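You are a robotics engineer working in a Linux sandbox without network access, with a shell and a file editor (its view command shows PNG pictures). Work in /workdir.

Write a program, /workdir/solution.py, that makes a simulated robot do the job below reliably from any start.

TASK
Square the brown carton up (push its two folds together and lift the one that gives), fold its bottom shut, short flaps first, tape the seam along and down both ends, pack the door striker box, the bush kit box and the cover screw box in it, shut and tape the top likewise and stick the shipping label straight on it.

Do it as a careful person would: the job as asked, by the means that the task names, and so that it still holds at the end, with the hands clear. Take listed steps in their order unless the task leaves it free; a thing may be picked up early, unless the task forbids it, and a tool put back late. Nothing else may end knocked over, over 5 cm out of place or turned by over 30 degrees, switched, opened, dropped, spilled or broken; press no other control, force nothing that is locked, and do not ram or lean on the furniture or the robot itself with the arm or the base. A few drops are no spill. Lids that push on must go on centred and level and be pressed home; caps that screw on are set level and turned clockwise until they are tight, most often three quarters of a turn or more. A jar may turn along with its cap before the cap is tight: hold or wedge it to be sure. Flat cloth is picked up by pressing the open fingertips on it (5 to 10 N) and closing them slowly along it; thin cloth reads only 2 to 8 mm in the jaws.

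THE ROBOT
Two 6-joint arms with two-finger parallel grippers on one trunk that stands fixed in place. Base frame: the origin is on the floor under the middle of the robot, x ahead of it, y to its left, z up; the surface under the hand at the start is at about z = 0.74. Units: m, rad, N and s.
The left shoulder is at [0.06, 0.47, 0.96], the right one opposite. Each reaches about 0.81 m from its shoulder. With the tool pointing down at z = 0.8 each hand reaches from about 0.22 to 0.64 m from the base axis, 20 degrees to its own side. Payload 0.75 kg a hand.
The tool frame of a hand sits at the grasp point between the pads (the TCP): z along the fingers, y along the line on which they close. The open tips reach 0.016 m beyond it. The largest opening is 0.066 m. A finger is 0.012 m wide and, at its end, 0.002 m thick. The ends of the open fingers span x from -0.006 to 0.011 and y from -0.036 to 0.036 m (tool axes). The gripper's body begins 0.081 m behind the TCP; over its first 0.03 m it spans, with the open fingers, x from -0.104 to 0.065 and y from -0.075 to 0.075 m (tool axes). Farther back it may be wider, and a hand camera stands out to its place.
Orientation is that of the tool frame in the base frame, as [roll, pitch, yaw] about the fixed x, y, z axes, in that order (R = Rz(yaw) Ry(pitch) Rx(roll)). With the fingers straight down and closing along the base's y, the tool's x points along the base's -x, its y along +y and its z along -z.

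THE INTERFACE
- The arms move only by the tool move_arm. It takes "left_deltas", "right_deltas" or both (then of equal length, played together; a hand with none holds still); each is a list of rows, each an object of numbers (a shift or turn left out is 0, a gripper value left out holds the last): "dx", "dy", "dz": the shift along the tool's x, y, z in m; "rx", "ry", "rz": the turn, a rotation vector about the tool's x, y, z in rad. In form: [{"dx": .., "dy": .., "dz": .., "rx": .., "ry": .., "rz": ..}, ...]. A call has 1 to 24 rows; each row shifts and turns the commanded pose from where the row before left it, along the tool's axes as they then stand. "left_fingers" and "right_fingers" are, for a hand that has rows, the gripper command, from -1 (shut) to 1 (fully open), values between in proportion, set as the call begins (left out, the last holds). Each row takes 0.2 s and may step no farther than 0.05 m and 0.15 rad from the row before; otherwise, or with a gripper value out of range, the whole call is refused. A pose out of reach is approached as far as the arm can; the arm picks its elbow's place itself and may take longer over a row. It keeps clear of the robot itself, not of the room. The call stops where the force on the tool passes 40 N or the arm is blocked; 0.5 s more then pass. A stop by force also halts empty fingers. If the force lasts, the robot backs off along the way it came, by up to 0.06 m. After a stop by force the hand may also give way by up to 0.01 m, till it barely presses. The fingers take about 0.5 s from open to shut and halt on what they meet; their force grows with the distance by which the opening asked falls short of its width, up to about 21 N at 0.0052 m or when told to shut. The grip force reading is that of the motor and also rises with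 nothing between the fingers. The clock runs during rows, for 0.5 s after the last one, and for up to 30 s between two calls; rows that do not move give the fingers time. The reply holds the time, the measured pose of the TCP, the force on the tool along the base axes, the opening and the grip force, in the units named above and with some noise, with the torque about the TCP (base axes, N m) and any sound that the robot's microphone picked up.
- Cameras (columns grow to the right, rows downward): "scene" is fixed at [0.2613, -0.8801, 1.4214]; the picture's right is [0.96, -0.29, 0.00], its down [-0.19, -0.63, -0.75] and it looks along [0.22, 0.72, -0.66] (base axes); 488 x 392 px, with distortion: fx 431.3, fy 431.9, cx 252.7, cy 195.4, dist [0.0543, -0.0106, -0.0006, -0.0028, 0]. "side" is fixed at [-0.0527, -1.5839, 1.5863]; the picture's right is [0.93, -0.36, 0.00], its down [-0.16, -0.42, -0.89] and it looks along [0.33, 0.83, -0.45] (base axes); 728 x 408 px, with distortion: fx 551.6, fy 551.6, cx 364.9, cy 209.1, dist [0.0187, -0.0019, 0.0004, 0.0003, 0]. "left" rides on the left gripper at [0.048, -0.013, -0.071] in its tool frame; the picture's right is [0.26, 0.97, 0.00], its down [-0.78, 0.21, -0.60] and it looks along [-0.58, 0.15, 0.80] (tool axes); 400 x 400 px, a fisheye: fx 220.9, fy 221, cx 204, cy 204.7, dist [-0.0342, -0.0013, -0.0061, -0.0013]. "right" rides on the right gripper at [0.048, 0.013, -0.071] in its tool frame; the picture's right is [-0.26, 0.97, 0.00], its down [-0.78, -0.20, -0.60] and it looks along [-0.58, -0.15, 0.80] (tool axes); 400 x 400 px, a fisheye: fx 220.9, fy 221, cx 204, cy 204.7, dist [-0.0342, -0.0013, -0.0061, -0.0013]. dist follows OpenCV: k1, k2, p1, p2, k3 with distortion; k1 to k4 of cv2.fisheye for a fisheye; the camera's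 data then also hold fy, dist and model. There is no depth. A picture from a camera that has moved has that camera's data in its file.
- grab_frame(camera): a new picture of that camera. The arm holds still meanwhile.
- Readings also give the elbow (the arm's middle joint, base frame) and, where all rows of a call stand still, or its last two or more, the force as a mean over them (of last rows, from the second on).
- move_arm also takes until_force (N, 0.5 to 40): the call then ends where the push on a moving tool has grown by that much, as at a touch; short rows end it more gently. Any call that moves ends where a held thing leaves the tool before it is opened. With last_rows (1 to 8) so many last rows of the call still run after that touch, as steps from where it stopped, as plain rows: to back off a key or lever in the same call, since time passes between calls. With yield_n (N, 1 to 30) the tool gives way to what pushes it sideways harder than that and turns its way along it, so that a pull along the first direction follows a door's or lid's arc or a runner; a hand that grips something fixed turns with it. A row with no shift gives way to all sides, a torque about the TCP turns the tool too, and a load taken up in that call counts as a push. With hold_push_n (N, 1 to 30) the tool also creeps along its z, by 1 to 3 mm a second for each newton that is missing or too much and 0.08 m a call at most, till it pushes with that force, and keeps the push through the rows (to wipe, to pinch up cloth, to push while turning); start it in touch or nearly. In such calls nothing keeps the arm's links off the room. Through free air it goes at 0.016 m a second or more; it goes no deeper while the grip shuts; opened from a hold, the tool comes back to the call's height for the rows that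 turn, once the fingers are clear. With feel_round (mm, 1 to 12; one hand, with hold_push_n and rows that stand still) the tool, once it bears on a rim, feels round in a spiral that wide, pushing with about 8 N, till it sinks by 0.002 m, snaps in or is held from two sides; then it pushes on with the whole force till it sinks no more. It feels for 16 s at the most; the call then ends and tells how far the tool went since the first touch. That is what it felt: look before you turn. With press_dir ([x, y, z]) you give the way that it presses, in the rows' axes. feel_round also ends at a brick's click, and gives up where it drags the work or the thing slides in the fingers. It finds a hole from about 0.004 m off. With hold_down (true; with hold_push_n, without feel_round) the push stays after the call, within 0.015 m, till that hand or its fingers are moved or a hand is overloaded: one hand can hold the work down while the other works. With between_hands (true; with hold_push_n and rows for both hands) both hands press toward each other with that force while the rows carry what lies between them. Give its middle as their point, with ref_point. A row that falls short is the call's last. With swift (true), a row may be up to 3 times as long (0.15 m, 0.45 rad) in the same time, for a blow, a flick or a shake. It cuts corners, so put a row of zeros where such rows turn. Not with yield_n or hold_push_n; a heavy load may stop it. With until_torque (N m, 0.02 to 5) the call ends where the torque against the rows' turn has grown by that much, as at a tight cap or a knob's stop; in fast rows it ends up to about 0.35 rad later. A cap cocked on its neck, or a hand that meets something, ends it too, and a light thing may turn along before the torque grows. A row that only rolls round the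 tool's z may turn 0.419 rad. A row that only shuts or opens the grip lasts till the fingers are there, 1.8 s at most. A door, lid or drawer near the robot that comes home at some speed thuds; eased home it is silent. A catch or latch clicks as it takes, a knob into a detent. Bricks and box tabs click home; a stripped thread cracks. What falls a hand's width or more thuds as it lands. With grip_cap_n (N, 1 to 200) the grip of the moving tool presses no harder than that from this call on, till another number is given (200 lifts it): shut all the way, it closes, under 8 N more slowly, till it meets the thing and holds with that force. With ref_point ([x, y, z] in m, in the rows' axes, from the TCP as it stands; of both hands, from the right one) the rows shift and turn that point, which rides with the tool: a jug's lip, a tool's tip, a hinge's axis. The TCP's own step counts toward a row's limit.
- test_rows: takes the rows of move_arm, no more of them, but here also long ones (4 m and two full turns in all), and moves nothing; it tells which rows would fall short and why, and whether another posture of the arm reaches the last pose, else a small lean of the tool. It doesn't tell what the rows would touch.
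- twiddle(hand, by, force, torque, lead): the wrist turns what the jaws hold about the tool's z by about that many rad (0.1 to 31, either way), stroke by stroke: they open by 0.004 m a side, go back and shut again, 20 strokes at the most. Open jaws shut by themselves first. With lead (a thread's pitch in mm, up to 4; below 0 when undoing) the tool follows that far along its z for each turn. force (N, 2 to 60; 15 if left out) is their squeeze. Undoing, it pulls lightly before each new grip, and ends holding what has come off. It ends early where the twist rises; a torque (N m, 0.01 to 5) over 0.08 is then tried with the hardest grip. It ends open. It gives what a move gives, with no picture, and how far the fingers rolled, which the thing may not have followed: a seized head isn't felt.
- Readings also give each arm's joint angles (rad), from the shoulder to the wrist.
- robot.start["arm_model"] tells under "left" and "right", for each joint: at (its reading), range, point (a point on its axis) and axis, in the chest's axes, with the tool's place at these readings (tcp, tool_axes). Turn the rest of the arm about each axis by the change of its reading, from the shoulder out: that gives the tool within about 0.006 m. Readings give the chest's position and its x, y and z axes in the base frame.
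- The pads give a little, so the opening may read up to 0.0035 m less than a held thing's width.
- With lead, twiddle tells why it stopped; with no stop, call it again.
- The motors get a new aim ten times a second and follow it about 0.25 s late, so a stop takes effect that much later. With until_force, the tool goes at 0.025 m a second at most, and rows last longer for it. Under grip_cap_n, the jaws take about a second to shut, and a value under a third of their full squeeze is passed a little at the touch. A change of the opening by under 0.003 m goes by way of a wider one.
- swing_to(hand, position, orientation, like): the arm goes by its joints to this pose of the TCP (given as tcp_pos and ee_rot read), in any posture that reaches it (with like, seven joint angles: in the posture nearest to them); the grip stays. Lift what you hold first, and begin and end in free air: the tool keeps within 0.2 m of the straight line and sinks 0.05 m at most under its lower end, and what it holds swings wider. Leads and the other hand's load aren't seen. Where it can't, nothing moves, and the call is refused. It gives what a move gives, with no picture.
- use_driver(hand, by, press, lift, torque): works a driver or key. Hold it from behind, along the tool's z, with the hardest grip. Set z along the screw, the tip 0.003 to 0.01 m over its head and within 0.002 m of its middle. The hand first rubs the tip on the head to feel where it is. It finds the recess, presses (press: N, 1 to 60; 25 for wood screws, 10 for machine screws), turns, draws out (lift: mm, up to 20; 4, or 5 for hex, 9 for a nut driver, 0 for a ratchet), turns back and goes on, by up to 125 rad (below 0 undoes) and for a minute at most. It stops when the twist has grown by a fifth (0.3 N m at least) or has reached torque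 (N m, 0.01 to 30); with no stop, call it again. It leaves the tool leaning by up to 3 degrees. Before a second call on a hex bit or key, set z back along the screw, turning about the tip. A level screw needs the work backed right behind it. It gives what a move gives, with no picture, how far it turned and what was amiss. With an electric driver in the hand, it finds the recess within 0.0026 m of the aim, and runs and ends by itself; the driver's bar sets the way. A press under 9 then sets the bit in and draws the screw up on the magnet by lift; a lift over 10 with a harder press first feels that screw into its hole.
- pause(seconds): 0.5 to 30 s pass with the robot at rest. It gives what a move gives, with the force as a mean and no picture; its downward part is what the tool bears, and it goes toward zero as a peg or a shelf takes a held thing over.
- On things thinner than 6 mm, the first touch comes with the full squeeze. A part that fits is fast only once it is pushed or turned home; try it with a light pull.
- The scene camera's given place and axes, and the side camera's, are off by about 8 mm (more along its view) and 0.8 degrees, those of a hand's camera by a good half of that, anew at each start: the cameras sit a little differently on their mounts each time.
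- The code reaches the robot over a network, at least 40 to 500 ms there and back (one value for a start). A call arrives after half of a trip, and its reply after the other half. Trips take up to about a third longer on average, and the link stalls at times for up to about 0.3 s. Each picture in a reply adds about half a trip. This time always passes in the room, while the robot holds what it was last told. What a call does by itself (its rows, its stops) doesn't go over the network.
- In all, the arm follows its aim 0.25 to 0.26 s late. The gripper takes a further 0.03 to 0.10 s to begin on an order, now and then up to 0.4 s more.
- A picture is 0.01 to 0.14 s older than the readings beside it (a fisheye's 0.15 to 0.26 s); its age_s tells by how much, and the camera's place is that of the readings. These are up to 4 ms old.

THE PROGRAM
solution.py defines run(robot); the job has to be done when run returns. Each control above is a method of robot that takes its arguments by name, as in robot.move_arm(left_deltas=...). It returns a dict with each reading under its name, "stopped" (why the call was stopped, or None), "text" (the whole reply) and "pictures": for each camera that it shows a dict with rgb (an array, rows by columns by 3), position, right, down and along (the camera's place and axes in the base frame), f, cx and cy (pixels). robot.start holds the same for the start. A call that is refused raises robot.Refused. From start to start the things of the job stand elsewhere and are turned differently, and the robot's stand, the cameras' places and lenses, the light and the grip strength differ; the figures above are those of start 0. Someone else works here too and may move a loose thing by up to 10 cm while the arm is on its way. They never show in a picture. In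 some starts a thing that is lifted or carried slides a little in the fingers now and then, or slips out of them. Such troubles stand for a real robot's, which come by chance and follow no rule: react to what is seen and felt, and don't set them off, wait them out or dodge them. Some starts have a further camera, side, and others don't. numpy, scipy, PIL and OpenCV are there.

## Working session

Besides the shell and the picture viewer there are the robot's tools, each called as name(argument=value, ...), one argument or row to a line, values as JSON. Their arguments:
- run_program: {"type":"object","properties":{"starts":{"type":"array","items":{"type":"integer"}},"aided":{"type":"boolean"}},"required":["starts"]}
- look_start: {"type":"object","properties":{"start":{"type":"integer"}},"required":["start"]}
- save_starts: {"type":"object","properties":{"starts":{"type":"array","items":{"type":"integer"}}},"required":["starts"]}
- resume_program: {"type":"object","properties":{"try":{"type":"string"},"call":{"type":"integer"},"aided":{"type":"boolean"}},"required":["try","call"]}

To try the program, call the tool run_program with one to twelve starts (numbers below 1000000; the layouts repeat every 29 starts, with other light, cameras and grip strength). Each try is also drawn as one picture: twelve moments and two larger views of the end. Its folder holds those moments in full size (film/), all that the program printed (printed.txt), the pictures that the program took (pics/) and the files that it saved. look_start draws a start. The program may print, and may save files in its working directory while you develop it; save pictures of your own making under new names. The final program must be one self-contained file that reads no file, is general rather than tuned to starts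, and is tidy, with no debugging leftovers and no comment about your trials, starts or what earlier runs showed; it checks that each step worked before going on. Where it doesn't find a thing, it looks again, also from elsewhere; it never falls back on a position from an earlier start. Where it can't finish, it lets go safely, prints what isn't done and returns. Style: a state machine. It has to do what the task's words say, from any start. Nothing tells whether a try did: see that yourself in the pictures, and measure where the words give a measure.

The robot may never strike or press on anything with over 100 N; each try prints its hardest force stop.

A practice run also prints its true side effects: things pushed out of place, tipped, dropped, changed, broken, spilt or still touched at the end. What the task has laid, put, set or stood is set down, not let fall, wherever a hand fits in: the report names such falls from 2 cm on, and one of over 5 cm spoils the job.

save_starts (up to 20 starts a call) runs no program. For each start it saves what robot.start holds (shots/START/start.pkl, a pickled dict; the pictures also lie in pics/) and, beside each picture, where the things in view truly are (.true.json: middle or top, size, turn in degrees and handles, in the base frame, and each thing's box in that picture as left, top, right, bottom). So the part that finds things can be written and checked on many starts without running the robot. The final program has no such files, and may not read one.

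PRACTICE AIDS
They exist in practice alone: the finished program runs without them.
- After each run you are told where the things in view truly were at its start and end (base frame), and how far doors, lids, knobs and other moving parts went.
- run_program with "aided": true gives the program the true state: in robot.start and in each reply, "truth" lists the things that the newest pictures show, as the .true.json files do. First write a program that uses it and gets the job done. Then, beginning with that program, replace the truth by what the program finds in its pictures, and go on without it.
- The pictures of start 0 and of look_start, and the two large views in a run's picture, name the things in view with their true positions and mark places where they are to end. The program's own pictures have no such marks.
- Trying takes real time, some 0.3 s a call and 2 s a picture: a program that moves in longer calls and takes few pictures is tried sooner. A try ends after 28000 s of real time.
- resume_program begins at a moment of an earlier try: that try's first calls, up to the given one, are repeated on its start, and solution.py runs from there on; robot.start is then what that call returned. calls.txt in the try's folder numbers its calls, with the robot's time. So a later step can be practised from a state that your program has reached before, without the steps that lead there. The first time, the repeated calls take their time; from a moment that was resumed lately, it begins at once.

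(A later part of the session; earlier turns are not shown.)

resume_program(
  try="077_start36",
  call=275,
  aided=true,
)

```text
start 36: the program ran to its end; ended at 756 s after 191 calls; force stops 0; side effects: sp carton back bottom is still touched; sp gun is still touched; picture: runs/085_start36/film.png
truly, at the start (base frame, m): brown carton middle [0.511, -0.05, 0.742], turned -91.0 degrees; door striker box middle [0.326, 0.18, 0.761], turned 179.0 degrees; brown carton inside top [0.467, -0.049, 0.818], turned -91.0 degrees; bush kit box middle [0.449, 0.121, 0.758], turned 2.0 degrees; cover screw box middle [0.612, 0.145, 0.755], turned -166.0 degrees; shipping label middle [0.541, 0.253, 0.815], turned -77.0 degrees; label feeder middle [0.573, 0.261, 0.777], turned -77.0 degrees; brown carton front bottom flap middle [0.423, -0.048, 0.742], turned to 0.0 degrees (shut 90.0, open 0.0); brown carton left bottom flap middle [0.427, -0.013, 0.748], turned to 0.0 degrees (shut 90.0, open 0.0); brown carton back bottom flap middle [0.42, -0.198, 0.751], turned to 0.0 degrees (shut 90.0, open 0.0); brown carton right bottom flap middle [0.423, -0.233, 0.744], turned to -0.0 degrees (shut 90.0, open 0.0); brown carton left wall middle [0.512, -0.015, 0.748], turned to 2.0 degrees (shut 90.0, open 0.0); brown carton back wall middle [0.508, -0.2, 0.751], turned to 178.0 degrees (shut 90.0, open 0.0); brown carton right wall middle [0.508, -0.235, 0.744], turned to 2.0 degrees (shut 90.0, open 0.0)
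truly, at the end (base frame, m): brown carton middle [0.317, -0.149, 0.866], turned -55.0 degrees; door striker box middle [0.292, 0.264, 0.761], turned 90.0 degrees; brown carton inside top [0.38, -0.106, 0.911], turned -55.0 degrees; shipping label middle [0.541, 0.253, 0.815], turned -77.0 degrees; brown carton back bottom flap middle [0.415, -0.088, 0.917], turned to 89.9 degrees (shut 90.0, open 0.0); red tape gun middle [0.351, -0.026, 1.114], turned -53.0 degrees; brown carton left bottom flap middle [0.339, -0.048, 0.913], turned to 89.7 degrees (shut 90.0, open 0.0); brown carton back wall middle [0.447, -0.066, 0.866], turned to 92.3 degrees (shut 90.0, open 0.0); brown carton left wall middle [0.318, -0.016, 0.866], turned to 87.7 degrees (shut 90.0, open 0.0); brown carton front bottom flap middle [0.349, -0.128, 0.918], turned to 89.2 degrees (shut 90.0, open 0.0); brown carton right bottom flap middle [0.425, -0.168, 0.913], turned to 89.7 degrees (shut 90.0, open 0.0); brown carton back top flap middle [0.446, -0.067, 0.778], turned to 0.8 degrees (shut 90.0, open 0.0); brown carton right wall middle [0.446, -0.2, 0.866], turned to 87.7 degrees (shut 90.0, open 0.0); brown carton front top flap middle [0.318, -0.149, 0.778], turned to 0.9 degrees (shut 90.0, open 0.0); brown carton right top flap middle [0.446, -0.2, 0.782], turned to 0.0 degrees (shut 90.0, open 0.0); label feeder middle [0.573, 0.261, 0.777], turned -77.0 degrees
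truly, parts that move: brown carton front bottom flap turns from 90 (shut) to 0 (open) degrees: 0 at the start, 0 to 90.2 on the way, 89.2 at the end; brown carton left bottom flap turns from 90 (shut) to 0 (open) degrees: 0 at the start, 0 to 89.9 on the way, 89.7 at the end; brown carton back bottom flap turns from 90 (shut) to 0 (open) degrees: 0 at the start, 0 to 90.2 on the way, 89.9 at the end; brown carton right bottom flap turns from 90 (shut) to 0 (open) degrees: -0 at the start, -0 to 89.9 on the way, 89.7 at the end; brown carton left wall turns from 90 (shut) to 0 (open) degrees: 2 at the start, 2 to 87.8 on the way, 87.7 at the end; brown carton back wall turns from 90 (shut) to 0 (open) degrees: 178 at the start, 92.2 to 178 on the way, 92.3 at the end; brown carton right wall turns from 90 (shut) to 0 (open) degrees: 2 at the start, 2 to 87.8 on the way, 87.7 at the end; brown carton back top flap turns from 90 (shut) to 0 (open) degrees: 0 at the start, -0.5 to 3 on the way, 0.8 at the end
```

```bash
cd /workdir && sed -n 1,330p src/i_job.py
```

```text
# ---------------------------------------------------------------- the job

SLOTS = dict(zip(BOXES, (-0.063, 0.062, 0.0)))
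SHUT = (90, 90, 90, 90)
GOALS = ('square the carton up', 'tape the bottom', *(f'pack the {name}' for name in BOXES), 'tape the top',
         'put the tape gun back', 'stick the label on')


class Job(Lookout):
    """The state machine. Each state checks its own result and returns the next state, or raises Trouble."""

    def __init__(self, robot):
        super().__init__(robot)
        self.both = self.left, self.right
        self.goals, self.packed, self.visits, self.setbacks = list(GOALS), [], Counter(), Counter()
        self.packing_place = self.label_grip = self.box_in_hand = self.failed = None
        self.gun_home = self.gun_grip = self.gun_bias = self.tipping_place = None
        self.gun_lifted, self.flaps_stuck, self.strips = False, False, 0

    @property
    def top(self):
        return self.places[CARTON] + Z * (self.middle + UPRIGHT)

    def each(self, path, *args):
        return {hand: path(hand, *args) for hand in self.both}

    def cost(self, paths, touching=(), gap=OPEN):
        return sum(self.entry(hand, poses, touching, gap)[1] for hand, poses in paths.items())

    @contextmanager
    def supposing(self, changes):
        """Lets a plan be made for a room in which some things stand elsewhere."""
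        room, self.room = self.room, Room({**self.room, **changes})
        try:
            yield
        finally:
            self.room = room

    # ------------------------------------------------------------ getting ready

    def survey(self):
        self.choose_rest(View(self.robot.start['pictures']['scene']))
        self.room['unseen'] = [Block(on_bench(0.6, 0, 0), (0.72, 3, 0.08)), Block(on_bench(0.85, -0.2, 0), (0.4, 0.8, 0.24))]
        self.grip({hand: OPEN for hand in self.both})
        self.search(FLAT_CARTON, spot_flat)
        self.learn_arms()
        views = [self.picture(camera) for camera in self.fixed]
        for camera, view in zip(self.fixed, views):
            view.pose = self.mounts[camera] = mounting(view, self.places[FLAT_CARTON])
        for name in ('leaflet', GUN, 'label', *BOXES):
            self.search(name, self.spotter(name), views)
        self.margin = 0.025
        for name in (GUN, 'label', *BOXES):
            self.sight(name)
        del self.room['unseen']
        self.packing_place = self.choose_packing_place()
        return self.make_room

    def choose_packing_place(self):
        def cost(place):
            if self.room.space(bulk(CARTON, place)[0]) < 0.02:
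                return np.inf
            total = self.cost(self.each(turning_over, STATION, place, self.turning_height(place))) \
                + self.cost(self.each(shifting, place, STATION, UPRIGHT, 0))
            for name, y in SLOTS.items():
                down = slot(place, self.sizes[name], packing_grips(self.sizes[name])[0], y)
                total += self.cost({self.left: [down + Z * 0.2, down]}) + 100 * max(0, self.left.stretch(down + Z * 0.2) - 0.95)
            return total + 30 * place.apart(STATION)[0] + 3 * place.apart(STATION)[1]

        with self.supposing({name: [] for name in (FLAT_CARTON, *BOXES)}):
            return min((on_bench(x, y, h) for x in (0.31, 0.34) for y in (-0.05, -0.03, 0) for h in turns(-16, 9, 8)), key=cost)

    def turning_height(self, place):
        swept = Block(place @ Pose(X * 0.03), (0.24, 0.26, 0.1))
        return 0.165 if self.room.space(swept, but=[CARTON, FLAT_CARTON]) > 0 else 0.23

    def squaring(self, hand, place):
        ready = lying_hold(hand, place, 2, out=0.012)
        return [ready + Z * 0.06, ready, *(lying_hold(hand, place, a) for a in (2, 30, 72)), *standing_up(hand, place, STANDING)]

    def can_square(self, place, space):
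        with self.supposing({name: [] for name in (FLAT_CARTON, *BOXES)}):
            return abs(place.yaw + np.pi / 2) < 16 * DEG and 0.345 < place.p[0] < 0.47 \
                and self.room.space(bulk(FLAT_CARTON, place)[0]) > space and self.cost(self.each(self.squaring, place), ['bench'], 0) < 16

    def choose_squaring_place(self):
        """The place nearest to the flat carton's own where it can be squared up."""
        now = self.places[FLAT_CARTON]
        if self.can_square(now, 0.008) and self.can_square(now - Y * 0.005, 0):
            return now
        options = [on_bench(x, y, yaw) for x in (0.38, 0.41, 0.44) for y in np.arange(-0.22, -0.02, 0.015) for yaw in turns(-100, -79, 10)]
        options.sort(key=lambda place: place.apart(now)[0] + 0.1 * place.apart(now)[1] + 0.25 * abs(place.yaw + np.pi / 2))
        for slack, place in product((0.015, 0.005), options):
            if all(self.can_square(place + d * slack, 0.015) for d in (-Y, X, Y * 0.5)):
                return place
        raise Trouble('there is no room to square the carton up')

    def sliding_way(self, start, goal):
        """Places by which the flat carton slides to a goal past the things that stay."""
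        centre = Pose(X * HALF_WIDE)
        far, turn = (start @ centre).apart(goal @ centre)
        way, count = [start], int(max(far / 0.02, turn / (8 * DEG))) + 1
        for left in range(count, 1, -1):
            wish = (way[-1] @ centre).toward(goal @ centre, 1 / left) @ centre.inv
            way.append(max((wish + vec(x, y, 0) for x, y in product((-0.02, -0.01, 0, 0.01, 0.02), repeat=2)),
                           key=lambda place: 5 * min(self.room.space(bulk(FLAT_CARTON, place)[0], [FLAT_CARTON, *BOXES]), 0.015)
                           + 5 * min((place @ centre).p[0], 0.36) - place.apart(wish)[0]))
        return way + [goal]

    def make_room(self):
        """Takes the boxes out of the way of the carton and the hands, then slides the flat carton into place."""
        start, goal = self.places[FLAT_CARTON], self.choose_squaring_place()
        way = self.sliding_way(start, goal)
        zone = [bulk(FLAT_CARTON, place)[0].footprint() for place in way] + [Block(STATION, (0.2, 0.33, 0.1)).footprint()]
        zone += [Block(STATION.toward(self.packing_place, s), (0.2, 0.29, 0.1)).footprint() for s in (0.5, 1)]
        zone += [self.shape(hand, hand.solve(lying_hold(hand, goal, a, out=0.012)), 0) for hand in self.both for a in (2, 72)]
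        zone = np.vstack(zone)
        in_the_way = [name for name in BOXES if self.room[name][0].distance(zone) < 0.008]
        if self.park(in_the_way + [name for name in self.awkward_boxes() if name not in in_the_way], zone):
            return self.make_room
        if in_the_way:
            raise Trouble(f'the {in_the_way[0]} cannot be put aside')
        if goal is start:
            return self.square_up
        self.slide(way)
        return self.make_room

    def best_grip(self, hand, name, place, grips):
        """The grip that suits a box at a place best: (cost, grip)."""
        def cost(grip):
            path = [place @ grip + Z * 0.06, place @ grip]
            return self.cost({hand: path}, ['bench', name], self.jaws(name)) + 60 * max(0, hand.stretch(path[0]) - 0.95) \
                + 10 * abs(grip.R[0, 1]) + 40 * abs(grip(TIP)[0]) + 2 * grip.R[2, 2]

        if self.room['label'][1].distance(Block(place, self.sizes[name]).footprint()) < 0.004:
            return np.inf, None
        return min(((cost(grip), grip) for grip in grips(self.sizes[name])), key=first)

    def jaws(self, name):
        return min(OPEN, self.sizes[name][1] + 0.022)

    def packable(self, name, place, gone=()):
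        with self.supposing({**{n: [] for n in (FLAT_CARTON, name, *gone)}, CARTON: [Block(self.packing_place, (0.18, 0.25, 0.18))]}):
            return self.best_grip(self.left, name, place, packing_grips)[0] < 2.5

    def awkward_boxes(self):
        """The boxes that the left hand could not pack from where they stand, in whatever order."""
        gone = list(self.packed)
        for name in (*BOXES, *BOXES):
            if name not in gone and self.packable(name, self.places[name], gone):
                gone.append(name)
        return [name for name in BOXES if name not in gone]

    def parking_places(self, name, zone):
        def space(place):
            block = Block(place, self.sizes[name] + (0, 0.02, 0))
            ground = block.footprint()
            return min(block.distance(zone), self.room.space(block, [name]), ground[:, 0].min() - 0.235, 0.42 - ground[:, 1].max())

        options = [on_bench(x, y, yaw) for x in np.arange(0.3, 0.59, 0.02) for y in np.arange(0.1, 0.37, 0.02) for yaw in turns(-90, 1, 45)]
        spaces = [(space(place), place) for place in options]
        spaces.sort(key=lambda s: s[1].apart(self.places[name])[0] - 10 * min(s[0], 0.04))
        free = [place for room, place in spaces if room > 0.01]
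        yield from (place for place in free if self.packable(name, place, BOXES))
        if self.room[name][0].distance(zone) < 0.008:
            yield from free

    def passing_places(self, name, _zone):
        """Free places that both hands reach, on the bench or on the flat carton."""
        flat = self.places[FLAT_CARTON]
        for y, x in product(np.arange(0.06, -0.21, -0.02), (0.36, 0.32, 0.4, 0.44, 0.52)):
            place = on_bench(x, y, -20 * DEG)
            if max(norm(place.p - hand.shoulder) for hand in self.both) > 0.72 or y < self.places[name].p[1]:
                continue
            if self.room.space(Block(place, self.sizes[name]), [name]) > 0.025:
                yield place
            elif flat and (np.abs(flat.inv(place.p) - X * HALF_WIDE) < (0.155, 0.095, 1)).all():
                yield place + Z * 0.011

    def park(self, names, zone):
        """Moves one of some boxes to a better place; False if none can be moved.
        One that only the right hand reaches is passed over first, one that is hemmed in is shoved free."""
        hemmed_in = list(names)
        for hand, places in ((self.left, self.parking_places), (self.right, self.passing_places)):
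            plans = [(*self.best_grip(hand, name, self.places[name], fetching_grips), name) for name in hemmed_in]
            for _, grip, name in sorted((plan for plan in plans if plan[0] < np.inf), key=first):
                if hand is self.left:
                    hemmed_in.remove(name)
                held = aligned(grip)
                for goal in (place @ Pose(R=rz(turn)) for place in places(name, zone) for turn in (0, np.pi)):
                    if self.cost({hand: [goal @ held + Z * 0.07, goal @ held]}, ['bench', FLAT_CARTON, name], self.jaws(name)) < 3:
                        self.pick(hand, name, lambda size: [grip])
                        self.set_down(hand, name, goal, held)
                        return True
        return any(self.shove_free(name) for name in hemmed_in)

    def set_down(self, hand, name, goal, grip):
        self.enter({hand: [goal @ grip + Z * 0.07, goal @ grip]}, ['bench', FLAT_CARTON])
        self.go({hand: [goal @ grip + Z * 0.015, (goal @ grip).pushing(-2 * Z)]}, 0.08)
        self.release(hand, self.jaws(name))
        self.note(name, goal)
        self.go({hand: goal @ grip + Z * 0.06})

    def shove_free(self, name):
        """Shoves a box to where there is more room; False if it cannot be done."""
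        def space(place):
            block = Block(place, self.sizes[name])
            return min(self.room.space(block, [name]), 0.025) + min(self.room['label'][0].distance(block.footprint()), 0.08) \
                - 0.2 * norm(place.p - STATION.p - Y * 0.2)

        now = space(self.sight(name))
        return self.push(name, self.shoving_plans(name, np.zeros(3), self.sizes[name] / 2, lambda end: space(end) - now))

    def pick(self, hand, name, grips):
        """Takes a box after a last look from close by, and returns the hand's pose in the box's frame."""
        for _ in range(5):
            place = self.places[name]
            cost, grip = self.best_grip(hand, name, place, grips)
            if cost == np.inf:
                raise Trouble(f'the {name} cannot be gripped where it is')
            self.enter({hand: [place @ grip + Z * 0.06, place @ grip]}, ['bench', name], {hand: OPEN})
            if not self.measure(name, [self.picture(hand.side)]):
                self.sight(name)
            elif self.places[name].near(place, 0.008, 6):
                break
        else:
            raise Trouble(f'the {name} does not keep its place')
        place, size = self.places[name], self.sizes[name]
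        self.go({hand: place @ grip + Z * 0.03}, grips={hand: self.jaws(name)})
        self.settle(hand)
        self.go({hand: place @ grip}, 0.06)
        self.grip({hand: 0})
        if abs(hand.gap - size[1] + 0.001) > 0.005:
            raise Trouble(f'the fingers missed the {name}')
        grip = aligned(grip)
        ends = [vec(s * (size[0] - size[1]) / 2, 0, size[2] / 2) for s in (-1, 1)]
        hand.carry(balls(grip.inv, rod(*ends, size[1] * 0.55, 3)), (0.15, grip.inv(0, 0, 0)))
        self.room[name], self.box_in_hand = [], (hand, name, place, grip)
        self.go({hand: hand.aim + Z * 0.06})
        return grip

    def release(self, hand, gap):
        hand.push, self.box_in_hand = np.zeros(3), None
        hand.carry()
        self.grip({hand: gap})

    def push_plan(self, hand, name, places, spot, inward, force):
        """The best way for a hand to go along with a spot on a thing's edge: (cost, path)."""
        if max(norm(place(spot) - hand.shoulder) for place in places) < 0.79:
            for dip, roll in LOW_AIMS:
                path = edge_push(hand, places, spot, inward, dip, roll, force)
                if path and max(map(hand.stretch, path)) < 0.985:
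                    cost = self.cost({hand: path}, ['bench', name], 0)
                    if cost < 4:
                        return cost, path
        return np.inf, None

    def clamping_plans(self, way):
        """Ways to take the flat carton along between two hands on opposite edges, as far as they reach."""
        grips = [(axis, a, b) for axis, span in ((0, 0.09), (1, 0.15)) for a in np.arange(-span, span + 0.01, 0.03)
                 for b in (a, a - 0.06, a + 0.06) if abs(b) < span + 0.01]
        for count in range(len(way), 1, -2):
            places, options = way[:count], []
            for (axis, a, b), sign in product(grips, (1, -1)):
                out, along = np.eye(3)[axis] * sign, np.eye(3)[1 - axis]
                spots = X * HALF_WIDE + out * FLAT_HALF + along * a, X * HALF_WIDE - out * FLAT_HALF + along * b
                in_slot = axis and min(abs(abs(a) - 0.035), abs(abs(b) - 0.035)) < 0.015
                if not in_slot and all(place(spots[0])[1] > place(spots[1])[1] - 0.03 for place in places):
                    far = max(norm(place(spot) - hand.shoulder) for place in places for hand, spot in zip(self.both, spots))
                    options.append((max(far, 0.7) + 0.2 * abs(a - b) + 0.1 * abs(a + b) + 0.02 * axis, spots, out))
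            for _, spots, out in sorted(options, key=first)[:12]:
                paths = {hand: self.push_plan(hand, FLAT_CARTON, places, spot, out * hand.sign, 3.5)[1]
                         for hand, spot in zip(self.both, spots)}
                if all(paths.values()):
                    yield paths, places[-1]

    def shoving_plans(self, name, middle, half, gain):
        """Ways to shove a thing straight ahead with one hand, those that gain most first."""
        place, options = self.places[name], []
        room = min(self.room.space(Block(place @ Pose(middle), half * 2), [name]), 0.008)
        for quarter, slant, far in product(turns(0, 360, 90), turns(-24, 25, 12), (0.06, 0.04, 0.02)):
            inward, ahead = rz(quarter) @ X, rz(quarter + slant) @ X
            end = place @ Pose(ahead * far)
            if gain(end) > 0.005 and self.room.space(Block(end @ Pose(middle), half * 2), [name]) >= room - 0.001:
                spot = middle - ahead * abs(half @ inward) / np.cos(slant)
                options.append((0.02 * abs(slant) - gain(end), end, spot, inward))
        for (_, end, spot, inward), hand in product(sorted(options, key=first), self.both):
            path = self.push_plan(hand, name, [place, end], spot, inward, 0.5)[1]
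            if path:
                yield {hand: path}, end

    def push(self, name, plans):
        """Carries out the first of some plans to push a thing; False if there is none."""
        paths, end = next(plans, (None, None))
        if paths:
            self.enter(paths, ['bench', name], {hand: 0 for hand in paths})
            self.go({hand: path[1] + Z * 0.006 for hand, path in paths.items()}, 0.08)
            self.settle(*paths)
            self.go({hand: path[1:] for hand, path in paths.items()}, 0.05)
            self.note(name, end)
            self.grip({hand: OPEN for hand in paths})
            self.sight(name)
        return bool(paths)

    def slide(self, way):
        """Slides the flat carton along a way; where two hands cannot take it, one shoves it toward them."""
        middle = X * HALF_WIDE
        handy = STATION.p + vec(0.04, -0.04, 0)

        def gain(end):
            return norm(way[0](middle) - handy) - norm(end(middle) - handy)

        if not self.push(FLAT_CARTON, chain(self.clamping_plans(way), self.shoving_plans(FLAT_CARTON, middle, FLAT_HALF, gain))):
            raise Trouble('the flat carton is out of reach')

    # ------------------------------------------------------------ squaring up

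    def held_opening(self):
        """How far the carton is open, in degrees, from the distance between the fingers in its two folds."""
        half = norm(self.left.at(TIP) - self.right.at(TIP)) / 2 - 0.0015
        return np.arccos(np.clip((half ** 2 - HALF_LONG ** 2 - HALF_WIDE ** 2) / (2 * HALF_LONG * HALF_WIDE), -1, 1)) / DEG

    def push_folds(self, place, offset):
        """Pushes the two folds together and lifts the one that gives; False if the carton stays flat.
        It gives only where the fingers bear level with the creases, so they first feel for the bench."""
        def holds(*args, **more):
            return {hand: lying_hold(hand, place, *args, **more) + Z * lift[hand] for hand in self.both}
```

```bash
cd /workdir && sed -n 331,620p src/i_job.py
```

```text
        lift = {hand: BENCH + 0.001 - lying_hold(hand, place, 2)(TIP)[2] for hand in self.both}
        self.go({hand: [pose + Z * 0.006, pose.pushing(-5 * Z)] for hand, pose in holds(2, out=0.012).items()}, 0.06)
        lift = {hand: hand.at(TIP)[2] - BENCH - 0.002 for hand in self.both}
        lift[self.right] += offset
        level = holds(2)[self.right](TIP)[2]
        for _ in range(4):
            self.go(holds(2, out=0.008), 0.05)
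            self.go(holds(2, 3), 0.03)
            miss = self.right.at(TIP)[2] - level
            if abs(miss) < 0.0007:
                break
            lift[self.right] -= 0.8 * miss
        self.go({hand: [holds(2, force)[hand] for force in (8, 14, 19)] for hand in self.both})
        for opening, force in SQUARING:
            self.go(holds(opening, force), 0.05)
            if opening == 30 and self.held_opening() < 22:
                self.go({hand: [holds(2, 12)[hand], holds(2, 3)[hand], holds(2, out=0.012)[hand]] for hand in self.both}, 0.05)
                return False
        return True

    def square_up(self):
        place = self.places[FLAT_CARTON]
        with self.supposing({FLAT_CARTON: []}):
            self.enter(self.each(self.squaring, place), ['bench'], {hand: 0 for hand in self.both})
        if not self.measure(FLAT_CARTON, [self.picture(camera) for camera in (LEFT, RIGHT, 'scene')]):
            self.sight(FLAT_CARTON)
        if self.places[FLAT_CARTON].apart(place)[0] > 0.008:
            return self.make_room
        place = self.places[FLAT_CARTON]
        if not self.push_folds(place, (0.0005, 0.002, -0.001, 0.0012, -0.002)[self.setbacks['square_up'] % 5]):
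            raise Trouble('the carton stays flat')
        self.note(FLAT_CARTON, None)
        self.go(self.each(standing_up, place, STANDING), 0.08)
        self.middle, self.opening = BOTTOM_UP, np.pi / 2
        self.note(CARTON, STANDING)
        return self.break_creases

    def break_creases(self):
        """Bends the walls on past square, so far that they spring back to it."""
        asked = 90
        while self.held_opening() < 124 and asked < 155:
            asked += min(15, 128 - self.held_opening())
            self.go(self.each(standing_hold, STANDING, asked, 3), 0.04)
        self.wait(3)
        self.go({hand: [standing_hold(hand, STANDING, a) for a in (120, 105, 90)] + [standing_hold(hand, STANDING, 90, out=0.035)]
                 for hand in self.both}, 0.04)
        self.go({hand: hand.aim + Z * 0.04 for hand in self.both}, grips={hand: OPEN for hand in self.both})
        self.achieve('square the carton up')
        return self.set_at_station

    def set_at_station(self):
        for _ in range(3):
            place = self.sight_carton((0, 0, 0, 0))
            if place.near(STATION, 0.012, 4):
                return self.fold_short_flaps
            self.clamp_along(self.each(shifting, place, STATION, self.middle, 10 if self.packed else 6), STATION)
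        raise Trouble('the carton does not come to stand where it can be taped')

    def clamp_along(self, paths, end, right_gap=OPEN):
        with self.supposing({CARTON: []}):
            goals = self.entries(paths)
        self.grip({self.left: OPEN, self.right: right_gap})
        self.travel(goals)
        self.go({hand: path[1] for hand, path in paths.items()})
        self.settle(*self.both)
        self.go({hand: path[2:] for hand, path in paths.items()}, 0.055)
        self.note(CARTON, end)

    # ------------------------------------------------------------ folding shut

    def fold_short_flaps(self):
        """Both at once, and far down, so that they stay nearly level."""
        top = self.top
        paths = {hand: [short_flap(hand, top, 0, 0.035)] + [short_flap(hand, top, a) for a in (*range(0, 121, 15), 133)]
                 for hand in self.both}
        self.grip({hand: 0 for hand in self.both})
        with self.supposing({CARTON: []}):
            goals = self.entries(paths)
        self.travel(goals)
        self.go({hand: path[1:] for hand, path in paths.items()}, 0.07)
        self.wait(10)
        self.snap()  # DEV
        self.go({hand: path[-2:4:-1] + [path[5] + Z * 0.07 - top.R @ Y * hand.sign * 0.08] for hand, path in paths.items()}, 0.08)
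        self.grip({hand: OPEN for hand in self.both})
        self.sight_carton((0, 82, 0, 82))
        return self.fold_long_flaps

    def fold_long_flaps(self):
        top, left, right = self.top, self.left, self.right
        self.grip({left: 0.04, right: OPEN})
        with self.supposing({CARTON: []}):
            goals = self.entries({right: [wedge(top, 0.12), wedge(top, 0)], left: pinching(left, top)})
        self.travel(goals)
        self.go({left: pinching(left, top)[1:3], right: [wedge(top, 0.06), wedge(top, 0.025)]}, 0.1)
        self.settle(left, right)
        self.take_flap(left)
        self.snap()  # DEV
        self.go({right: wedge(top, -0.018)}, 0.05)
        self.go({left: [pinch(left, top, a).pushing(-3 * Z) for a in (15, 30, 45, 55)]}, 0.08)
        self.snap()  # DEV
        self.go({right: wedge(top, 0.12)}, 0.1, {right: 0.04})
        self.go({left: [pinch(left, top, a).pushing(-3 * Z) for a in (70, 80)]}, 0.08)
        with self.supposing({CARTON: []}):
            goals = self.entries({right: pinching(right, top)})
        self.travel(goals)
        self.go({right: pinching(right, top)[1:3]}, 0.1)
        self.settle(right)
        self.take_flap(right)
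        angles = (15, 30, 45, 60, 70, 80)
        self.go({right: [pinch(right, top, a).pushing(-Z) for a in angles],
                 left: [pinch(left, top, 80).pushing(-3 * Z * (1 - a / 80)) for a in angles]}, 0.08)
        self.wait(4)
        self.snap()  # DEV
        self.go({left: [pinch(left, top, a) for a in (68, 55)]}, 0.1)
        self.grip({left: 0.02})
        self.go({left: [pinch(left, top, 48, 0.05), pinch(left, top, 48, 0.06) + Z * 0.05]}, 0.1)
        self.flaps = vec(45, 85, 80, 85) * DEG
        self.note(CARTON, self.places[CARTON])
        self.enter({left: [seam_hold(top, 35, 0.03) + Z * 0.03, seam_hold(top, 90), side_hold(top)]}, [CARTON], {left: OPEN})
        self.go({left: seam_hold(top, 35, 0.03)})
        self.go({left: [seam_hold(top, a, 0, force) for a, force in ((45, 0), (60, 3), (75, 5), (80, 5))]}, 0.05)
        self.snap()  # DEV
        self.grip({right: 0.008})
        self.go({right: pinch(right, top, 78, 0.06)}, 0.1)
        self.go({left: seam_hold(top, 90, 0, 15), right: pinch(right, top, 78, 0.1) + Z * 0.05}, 0.06)
        self.flaps = np.full(4, np.pi / 2)
        self.sight_carton((85, 90, 85, 90))
        return self.take_gun

    def take_flap(self, hand):
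        self.grip({hand: 0})
        print('   flap gap', hand.gap)  # DEV
        if not 0.001 < hand.gap < 0.008:
            raise Trouble('the fingers missed the flap')

    # ------------------------------------------------------------ taping

    def roller(self, y, z, tilt, push=(0, 0, 0)):
        return (gun_on_seam(self.top, y, z, tilt) @ self.gun_grip).pushing(self.top.R @ push)

    def roller_at(self):
        return self.top.inv(self.right.at(self.right.bears_at))

    @contextmanager
    def level_wrist(self):
        """Keeps the right forearm from rolling while the wrist passes through straight."""
        self.right.stride[3] = 0.01
        try:
            yield
        finally:
            self.right.stride[3] = self.right.stride[0]

    def choose_tipping_place(self):
        """Where the lying gun can be rolled onto its roll by bending the wrist alone."""
        def cost(option):
            heading, far, lying = option
            with self.level_wrist():
                effort = self.cost({self.right: [tipped(lying, a) @ GUN_GRIP for a in range(0, 91, 15)]}, ['bench', GUN], 0.02)
            gun = balls(lying, GUN_BALLS)
            space = min(self.room.distance(gun, ['bench', GUN]), Block(STATION, (0.16, 0.6, 0.1)).distance(gun))
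            return effort + abs(heading + 15) / 10 + 30 * abs(far - 0.53) + 500 * max(0, 0.015 - space)

        foot = vec(*self.right.foot(self.right.shoulder)[:2], BENCH + GUN_HEIGHT + GUN_GRIP.p[2])
        return min(((heading, far, put(GUN_GRIP.p, foot + rz(heading * DEG) @ X * far, rz((heading + 92) * DEG)))
                    for heading in (-38, -32, -25, -15, -5) for far in (0.5, 0.53)), key=cost)[2]

    def gun_posture(self, pose):
        for turn in turns(0, 41, 4):
            for q in self.right.solutions(Pose(pose.p, rz(turn) @ pose.R)):
                if q[4] > 0 and q[5] > 0:
                    return q
        raise Trouble('the tape gun is out of reach')

    def bear_gun(self, lifted):
        inward = self.gun_grip.inv
        load = (0.65, inward(0.01, 0, 0)) if lifted else (0.2, np.zeros(3))
        self.right.carry(balls(inward, GUN_BALLS), load, inward(ROLLER if lifted else HUB))
        self.gun_lifted = lifted

    def grip_gun(self):
        """Grips the lying gun by its handle after a last look from close by, and returns its frame."""
        right = self.right
        self.grip({right: OPEN})
        for _ in range(5):
            place = self.places[GUN]
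            self.travel({right: self.gun_posture((place + Z * (GUN_HEIGHT + 0.09)) @ GUN_GRIP)})
            if not self.measure(GUN, [self.picture(RIGHT)]):
                self.sight(GUN)
            elif self.places[GUN].near(place, 0.01, 10):
                break
        else:
            raise Trouble('the tape gun does not keep its place')
        gun = self.places[GUN] + Z * GUN_HEIGHT
        self.go({right: [gun @ GUN_GRIP + Z * 0.06, gun @ GUN_GRIP]}, 0.08, {right: 0.05})
        self.settle(right)
        self.grip({right: 0})
        if abs(right.gap - 0.02) > 0.005:
            raise Trouble('the fingers missed the tape gun')
        self.gun_grip, self.room[GUN] = GUN_GRIP + (gun.inv(right.at.p) - GUN_GRIP.p) * (1, 0, 1), []
        self.bear_gun(False)
        return gun

    def leave_gun(self, gun):
        self.release(self.right, 0.05)
        self.note(GUN, on_bench(*flat_values(gun)))
        self.go({self.right: self.right.aim + Z * 0.09}, grips={self.right: OPEN})
        if not self.measure(GUN, [self.picture(RIGHT)]):
            self.sight(GUN)

    def slide_gun(self, back):
        """Slides the lying gun from its own place to the tipping place, or back. It is drawn clear before it turns."""
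        drawn = self.gun_home @ Pose(-X * 0.03)
        way = [self.gun_home, drawn, put(HUB, drawn(HUB), self.tipping_place.R), self.tipping_place][::-1 if back else 1]
        self.go({self.right: [gun @ self.gun_grip for gun in way[1:]]}, 0.08)
        self.leave_gun(way[-1])

    def gun_lies_at(self, gun):
        return self.places[GUN].near(gun - Z * GUN_HEIGHT, 0.025, 12)

    def see_gun(self):
        """The gun's frame in the hand, as that hand's camera has it."""
        seen = gun_in_hand(self.picture(RIGHT), GUN_GRIP)
        if seen is None:
            raise Trouble('the tape gun sits askew in the fingers')
        return seen

    def allow_for_slip(self):
        self.gun_grip = (self.see_gun() @ self.gun_bias).inv
        self.bear_gun(True)

    def take_gun(self):
        """Slides the gun to where it can be tipped, grips it afresh and rolls it up onto its roll."""
        right = self.right
        if not self.left.busy:
            hold = side_hold(self.top)
            self.enter({self.left: [hold + Z * 0.05, hold]}, [CARTON], {self.left: 0.003})
            self.go({self.left: [hold, hold.pushing(-14 * Z)]}, 0.06)
        if not (self.gun_home and self.gun_lies_at(self.tipping_place)):
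            gun = self.grip_gun()
            self.gun_home, self.tipping_place = self.gun_home or gun, self.choose_tipping_place()
            self.slide_gun(back=False)
        self.grip_gun()
        self.go({right: self.tipping_place @ self.gun_grip}, 0.05)
        self.gun_bias = self.see_gun().inv @ self.gun_grip.inv
        self.say('grasp', 0)  # DEV
        with self.level_wrist():
            self.go({right: [tipped(self.tipping_place, a) @ self.gun_grip for a in range(10, 91, 10)]}, 0.08)
        self.bear_gun(True)
        self.go({right: [right.aim + Z * 0.03, self.roller(-0.19, -0.04, NEAR_TILT)]}, 0.07)
        self.allow_for_slip()
        self.say('up')  # DEV
        return self.tape_near_end

    def unrolls(self, path, speed=0.035):
        """Takes the roller along a path; True if tape is heard to come off the roll and does not tear."""
        self.heard = ''
        self.go({self.right: path}, speed)
        self.say('roll')  # DEV
        return 'rip' in self.heard and 'snap' not in self.heard

    def tape_near_end(self):
        for force in (4, 6, 8, 10, 12):
            if self.unrolls(self.roller(-ON_WALL, -0.04, NEAR_TILT, Y * force)):
                push = Y * max(force, 8 + self.strips) + Z
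                self.unrolls([self.roller(-ON_WALL, z, NEAR_TILT, push) for z in (-0.04, 0)])
                return self.tape_seam
        raise Trouble('the tape does not take on the carton')

    def roll_to(self, y):
        """Rolls along the seam at the height at which the roller was felt to bear."""
        _, start, level = self.roller_at()
        if not self.unrolls([self.roller(along, level, 0, Y - 8 * Z) for along in (start + 0.005, y)]):
            raise Trouble('the tape does not come off the roll')

    def tape_seam(self):
        """The roller rounds the edges without pressure. Half-way, the tape holds the flaps and the left hand makes way."""
        left, right, roller = self.left, self.right, self.roller
        self.go({right: [roller(-ON_WALL - 0.006, 0, NEAR_TILT), roller(-ON_WALL - 0.006, 0.026, 35), roller(-0.11, 0.028, 0)]}, 0.05)
        self.allow_for_slip()
        self.go({right: [roller(-0.093, 0.024, 0), roller(-0.093, 0.012, 0, Y - 6 * Z)]}, 0.04)
        self.say('land')  # DEV
        self.roll_to(0)
        if not self.flaps_stuck:
            self.go({left: left.aim.pushing() + Z * 0.02}, 0.05)
            self.go({left: side_hold(self.top) + Z * 0.02}, 0.1, {left: 0.003})
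            self.go({left: side_hold(self.top).pushing(-14 * Z)}, 0.05)
            self.flaps_stuck = True
        self.roll_to(0.103)
        return self.tape_far_end
```

```bash
cd /workdir && sed -n 621,875p src/i_job.py
```

```text
    def tape_far_end(self):
        right, roller, beyond = self.right, self.roller, ON_WALL + 0.005
        self.go({right: [roller(0.103, 0.026, -5), roller(0.108, 0.028, FAR_TILT)]}, 0.06)
        self.go({right: roller(beyond, 0.026, FAR_TILT)}, 0.06)
        for force in np.arange(8.5, 13, 2) + self.strips:
            self.allow_for_slip()
            self.go({right: roller(beyond, -0.007, FAR_TILT)}, 0.04)
            self.settle(right)
            self.say('round')  # DEV
            if self.unrolls([roller(ON_WALL, z, FAR_TILT, -Y * f) for z, f in ((-0.007, 4), (-0.007, force), (-0.008, force), (-0.047, force))]):
                return self.cut_tape
            self.go({right: roller(beyond, -0.047, FAR_TILT)}, 0.04)
        raise Trouble('the tape does not take on the far end')

    def cut_tape(self):
        """Tips the blade onto the tape; failing that, draws the tape over it."""
        self.heard = ''
        for y, tilt, force in ((ON_WALL, -38, 5), (ON_WALL + 0.005, -33, 8), (0.15, -35, 0), (0.18, -35, 0), (0.22, -35, 0)):
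            self.go({self.right: self.roller(y, -0.046, tilt, -Y * force)}, 0.05)
            if 'snap' in self.heard:
                return self.lay_gun_down
        raise Trouble('the tape was not heard to part')

    def lay_gun_down(self):
        right, lying, roller = self.right, self.tipping_place, self.roller
        _, y, z = self.roller_at()
        clear = np.sign(y) * 0.025 * (z < 0)
        away = roller(np.clip(y + clear, -0.2, 0.15), 0.045, np.interp(y, (-ON_WALL, ON_WALL), (NEAR_TILT, -15)))
        self.go({right: [right.aim.pushing() + self.top.R @ Y * clear, away, roller(-0.2, 0.045, NEAR_TILT)]}, 0.1)
        with suppress(Trouble):
            self.allow_for_slip()
        grip = self.gun_grip
        self.go({right: [tipped(lying, 90) @ grip + Z * 0.03, tipped(lying, 90) @ grip]}, 0.08)
        self.bear_gun(False)
        with self.level_wrist():
            self.go({right: [tipped(lying, a) @ grip for a in range(80, -1, -10)]}, 0.08)
        self.leave_gun(lying)
        return self.check_tape if self.flaps_stuck else self.take_gun

    def check_tape(self):
        self.go({self.left: self.left.aim.pushing() + Z * 0.05}, 0.06)
        self.grip({self.left: OPEN})
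        self.sight_carton(SHUT)
        ends = [self.look(hand, self.top(0, -hand.sign * 0.08, -0.01), 0.22, 45, [CARTON], self.top.yaw / DEG + hand.sign * 90)
                for hand in self.both]
        contrast = tape_contrast(self.views + ends, self.top)
        print('   contrast', *('%.0f' % (c * 100) for c in contrast))  # DEV
        if (contrast < 0.07).any() or np.isnan(contrast).mean() > 0.3:
            self.strips += 1
            raise Trouble('the tape has a gap')
        self.flaps_stuck, self.strips = False, 0
        self.achieve('tape the top' if self.packed else 'tape the bottom')
        return self.put_gun_back if self.packed else self.turn_over

    def put_gun_back(self):
        self.grip_gun()
        self.slide_gun(back=True)
        if not self.gun_lies_at(self.gun_home):
            raise Trouble('the tape gun is not back in its place')
        self.achieve('put the tape gun back')
        return self.make_room_for_label

    # ------------------------------------------------------------ packing

    def turn_over(self):
        """One hand is open and one shut, so that the carton is borne at three points and cannot swing round."""
        end = self.packing_place
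        self.clamp_along(self.each(turning_over, self.places[CARTON], end, self.turning_height(end)), end, 0.003)
        self.middle, self.opening = UPRIGHT, np.pi - self.opening
        return self.pack

    def lies_inside(self, name):
        """Whether the left hand's camera sees the colour of a box on the carton's floor."""
        carton = self.places[CARTON]
        floor = carton(level_grid((-0.07, -0.105), (0.07, 0.105), 0.002, 0.035))
        looks = (self.look(self.left, carton.p, 0.33, slope, [CARTON]) for slope in (88, 75))
        for view in chain([self.picture(LEFT)], looks):
            print('   inside', view.sample(colour_mask(view, BOXES[name][0]), floor).sum())  # DEV
            if view.sample(colour_mask(view, BOXES[name][0]), floor).sum() > 40:
                return True
        return False

    def pack(self):
        left, carton = self.left, self.sight_carton((0, 0, 0, 0))
        self.travel({self.right: self.rest[self.right]})
        waiting = [name for name in BOXES if name not in self.packed]
        cost, name = min(((max(self.best_grip(left, name, self.places[name], packing_grips)[0], 2.5), name) for name in waiting), key=first)
        if cost > 6:
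            if not self.park(waiting, Block(carton, (0.2, 0.29, 0.1)).footprint()):
                raise Trouble(f'the {name} cannot be taken from where it is')
            return self.pack
        grip = self.pick(left, name, packing_grips)
        down = slot(carton, self.sizes[name], grip, SLOTS[name])
        with self.supposing({CARTON: []}):
            goals = self.entries({left: [down + Z * 0.2, down]}, ['bench'])
        self.travel(goals)
        self.settle(left)
        self.go({left: down + Z * 0.04}, 0.08)
        self.move({left: down}, 0.03)
        self.release(left, min(OPEN, self.sizes[name][1] + 0.012))
        self.go({left: [down + Z * 0.03, down + Z * 0.2]}, 0.08)
        if not self.lies_inside(name):
            raise Trouble(f'the {name} is not in the carton')
        self.packed.append(name)
        self.achieve(f'pack the {name}')
        return self.set_at_station if len(self.packed) == len(BOXES) else self.pack

    # ------------------------------------------------------------ labelling

    def label_plan(self, place):
        """The best way to label a carton that stands at a place: (cost, grip, the left hand's way to peel the label)."""
        top, plans = place + Z * 2 * UPRIGHT, []
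        with self.supposing({CARTON: bulk(CARTON, place, self.height)}):
            for skew, roll in product((-30, -45, -60, -72), (90, -90)):
                grip = label_grip(skew, roll)
                cost = self.cost({self.left: laying(top, grip)}, [CARTON], 0) + abs(skew + 45) / 30
                for tilt in (20, 30, 40):
                    path = peeling(self.places['label'], grip, tilt)
                    plans.append((cost + self.cost({self.left: path}, ['label'], 0.03) + tilt / 10 - 2, grip, path))
        return min(plans, key=first)

    def make_room_for_label(self):
        now = self.places[CARTON]
        if self.label_plan(now)[0] > 4:
            others = [STATION + vec(x, y, 0) for x, y in ((-0.03, -0.03), (-0.04, -0.08), (-0.02, -0.13), (0.04, -0.08))]
            place = min([now] + [p for p in others if self.room.space(bulk(CARTON, p)[0], [CARTON]) > 0.04],
                        key=lambda p: self.label_plan(p)[0] + 30 * p.apart(now)[0])
            if place is not now:
                self.clamp_along(self.each(shifting, now, place, self.middle, 10), place)
                self.sight_carton(SHUT)
        return self.take_label

    def take_label(self):
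        left = self.left
        self.sight('label')
        _, self.label_grip, path = self.label_plan(self.places[CARTON])
        self.enter({left: path}, ['label'], {left: 0.03})
        self.go({left: path[1]})
        self.settle(left)
        self.go({left: path[2]}, 0.04)
        self.grip({left: 0})
        self.go({left: path[3:]}, 0.04)
        left.carry(balls(self.label_grip.inv, np.c_[np.vstack(drooping_label_faces(Pose(), 0.02)), np.zeros(16)]))
        return self.lay_label

    def lay_label(self):
        """Measures how the label hangs in the fingers, lays it on the carton and hands it over to the right hand."""
        left, right, top = self.left, self.right, self.top
        self.enter({left: laying(top, self.label_grip), right: watching(top)}, [CARTON], {right: OPEN})
        view, held = self.picture(RIGHT), left.at @ self.label_grip.inv

        def slip(v):
            return put(LABEL_END, LABEL_END + v[:3], rz(v[3]))

        fit = Fit([view], 'white', lambda v: drooping_label_faces(held @ slip(v) @ Pose(R=rx(v[4])), v[5]),
                  (0, 0, 0, 0, 0, 0.018), (0.008, 0.008, 0.002, 0.15, 0.05, 0.008))
        print('   label', fit.share, fit.counts, fit.values.round(4))  # DEV
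        if fit.share < 0.5:
            raise Trouble('the label is not in the fingers')
        path = laying(top, slip(fit.values * (1, 1, 0, 1, 0, 0)).inv @ self.label_grip)
        self.go({left: path[1]}, 0.05)
        self.settle(left)
        self.go({left: path[2]}, 0.03)
        self.go({right: pat(top, 0.04, 0.03)}, grips={right: 0.036})
        self.go({right: [pat(top, 0.04, 0, 5), pat(top, 0.04, 0.012), pat(top, 0.02, 0.012), pat(top, 0.02, 0, 5)]}, 0.05)
        self.release(left, 0.008)
        self.go({left: path[3]}, 0.03)
        self.go({left: path[4]})
        return self.press_label

    def press_label(self):
        top = self.top
        for x in np.linspace(0.045, -0.045, 10):
            self.go({self.right: [self.right.aim.pushing() + Z * 0.01, pat(top, x, 0.01), pat(top, x, 0, 6), pat(top, x, 0, 6)]}, 0.06)
        self.go({self.right: [pat(top, -0.045, 0.03), watching(top)[0]]}, grips={self.right: OPEN})
        view = self.picture(RIGHT)
        self.sight_carton(SHUT)
        seat = label_seat(self.top) - Z * FEEDER[2]
        fit, place = fit_place([view], 'white', label_faces, seat)
        print('   stuck', fit.share, place.apart(seat), self.robot.T.get('shipping label'))  # DEV
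        if fit.share < 0.6 or place.apart(seat)[1] > 6 * DEG:
            raise Trouble('the label does not lie flat and straight')
        self.stand_back()
        self.achieve('stick the label on')
        return None

    # ------------------------------------------------------------ the machine

    def achieve(self, goal):
        self.goals.remove(goal)
        self.visits.clear()
        self.setbacks.clear()

    def let_go(self, hands):
        """Puts a box back that is still held, and takes some hands off the work."""
        if self.box_in_hand and self.box_in_hand[0].gap > 0.02:
            self.set_down(*self.box_in_hand)
        self.move({hand: hand.aim.pushing() for hand in hands})
        for hand in hands:
            self.release(hand, min(hand.gap + 0.02, OPEN))
        self.move({hand: hand.aim @ Pose(-Z * 0.045) + Z * 0.02 for hand in hands}, 0.05)
        self.grip({hand: OPEN for hand in hands})

    def recover(self):
        """Frees the hands, finds what was lost and chooses the state from which to try again."""
        failed = self.failed
        taping = failed in (self.take_gun, self.tape_near_end, self.tape_seam, self.tape_far_end, self.cut_tape, self.lay_gun_down)
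        if self.gun_lifted and self.right.gap > 0.012:
            return self.lay_gun_down
        self.gun_lifted = False
        self.let_go([self.right] if taping else self.both)
        for name in (GUN, *BOXES):
            if self.room.get(name) == [] and name not in self.packed:
                self.sight(name)
        if taping or failed == self.check_tape:
            return self.take_gun
        if failed in (self.make_room, self.square_up):
            self.sight(FLAT_CARTON)
            return self.make_room
        if failed in (self.break_creases, self.fold_short_flaps, self.fold_long_flaps):
            return self.set_at_station
        return self.take_label if failed == self.lay_label else failed

    def give_up(self):
        if self.gun_lifted:
            with suppress(Exception):
                self.lay_gun_down()
        with suppress(Exception):
            self.let_go(self.both)
            self.stand_back()

    def step(self, state):
        name = state.__name__
        self.visits[name] += 1
        if self.visits[name] > 16 or self.setbacks[name] > 3:
            return self.give_up
        try:
            return state()
        except Exception as trouble:
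            print(f'{name}: {trouble}')
            self.trouble()  # DEV
            self.setbacks[name] += 1
            if state != self.recover:
                self.failed = state
            return self.recover

    def run(self):
        state = self.survey
        while state:
            state = self.step(state)
        print(f"Not done: {', '.join(self.goals)}." if self.goals else 'The job is done.')


def run(robot):
    Job(robot).run()
```

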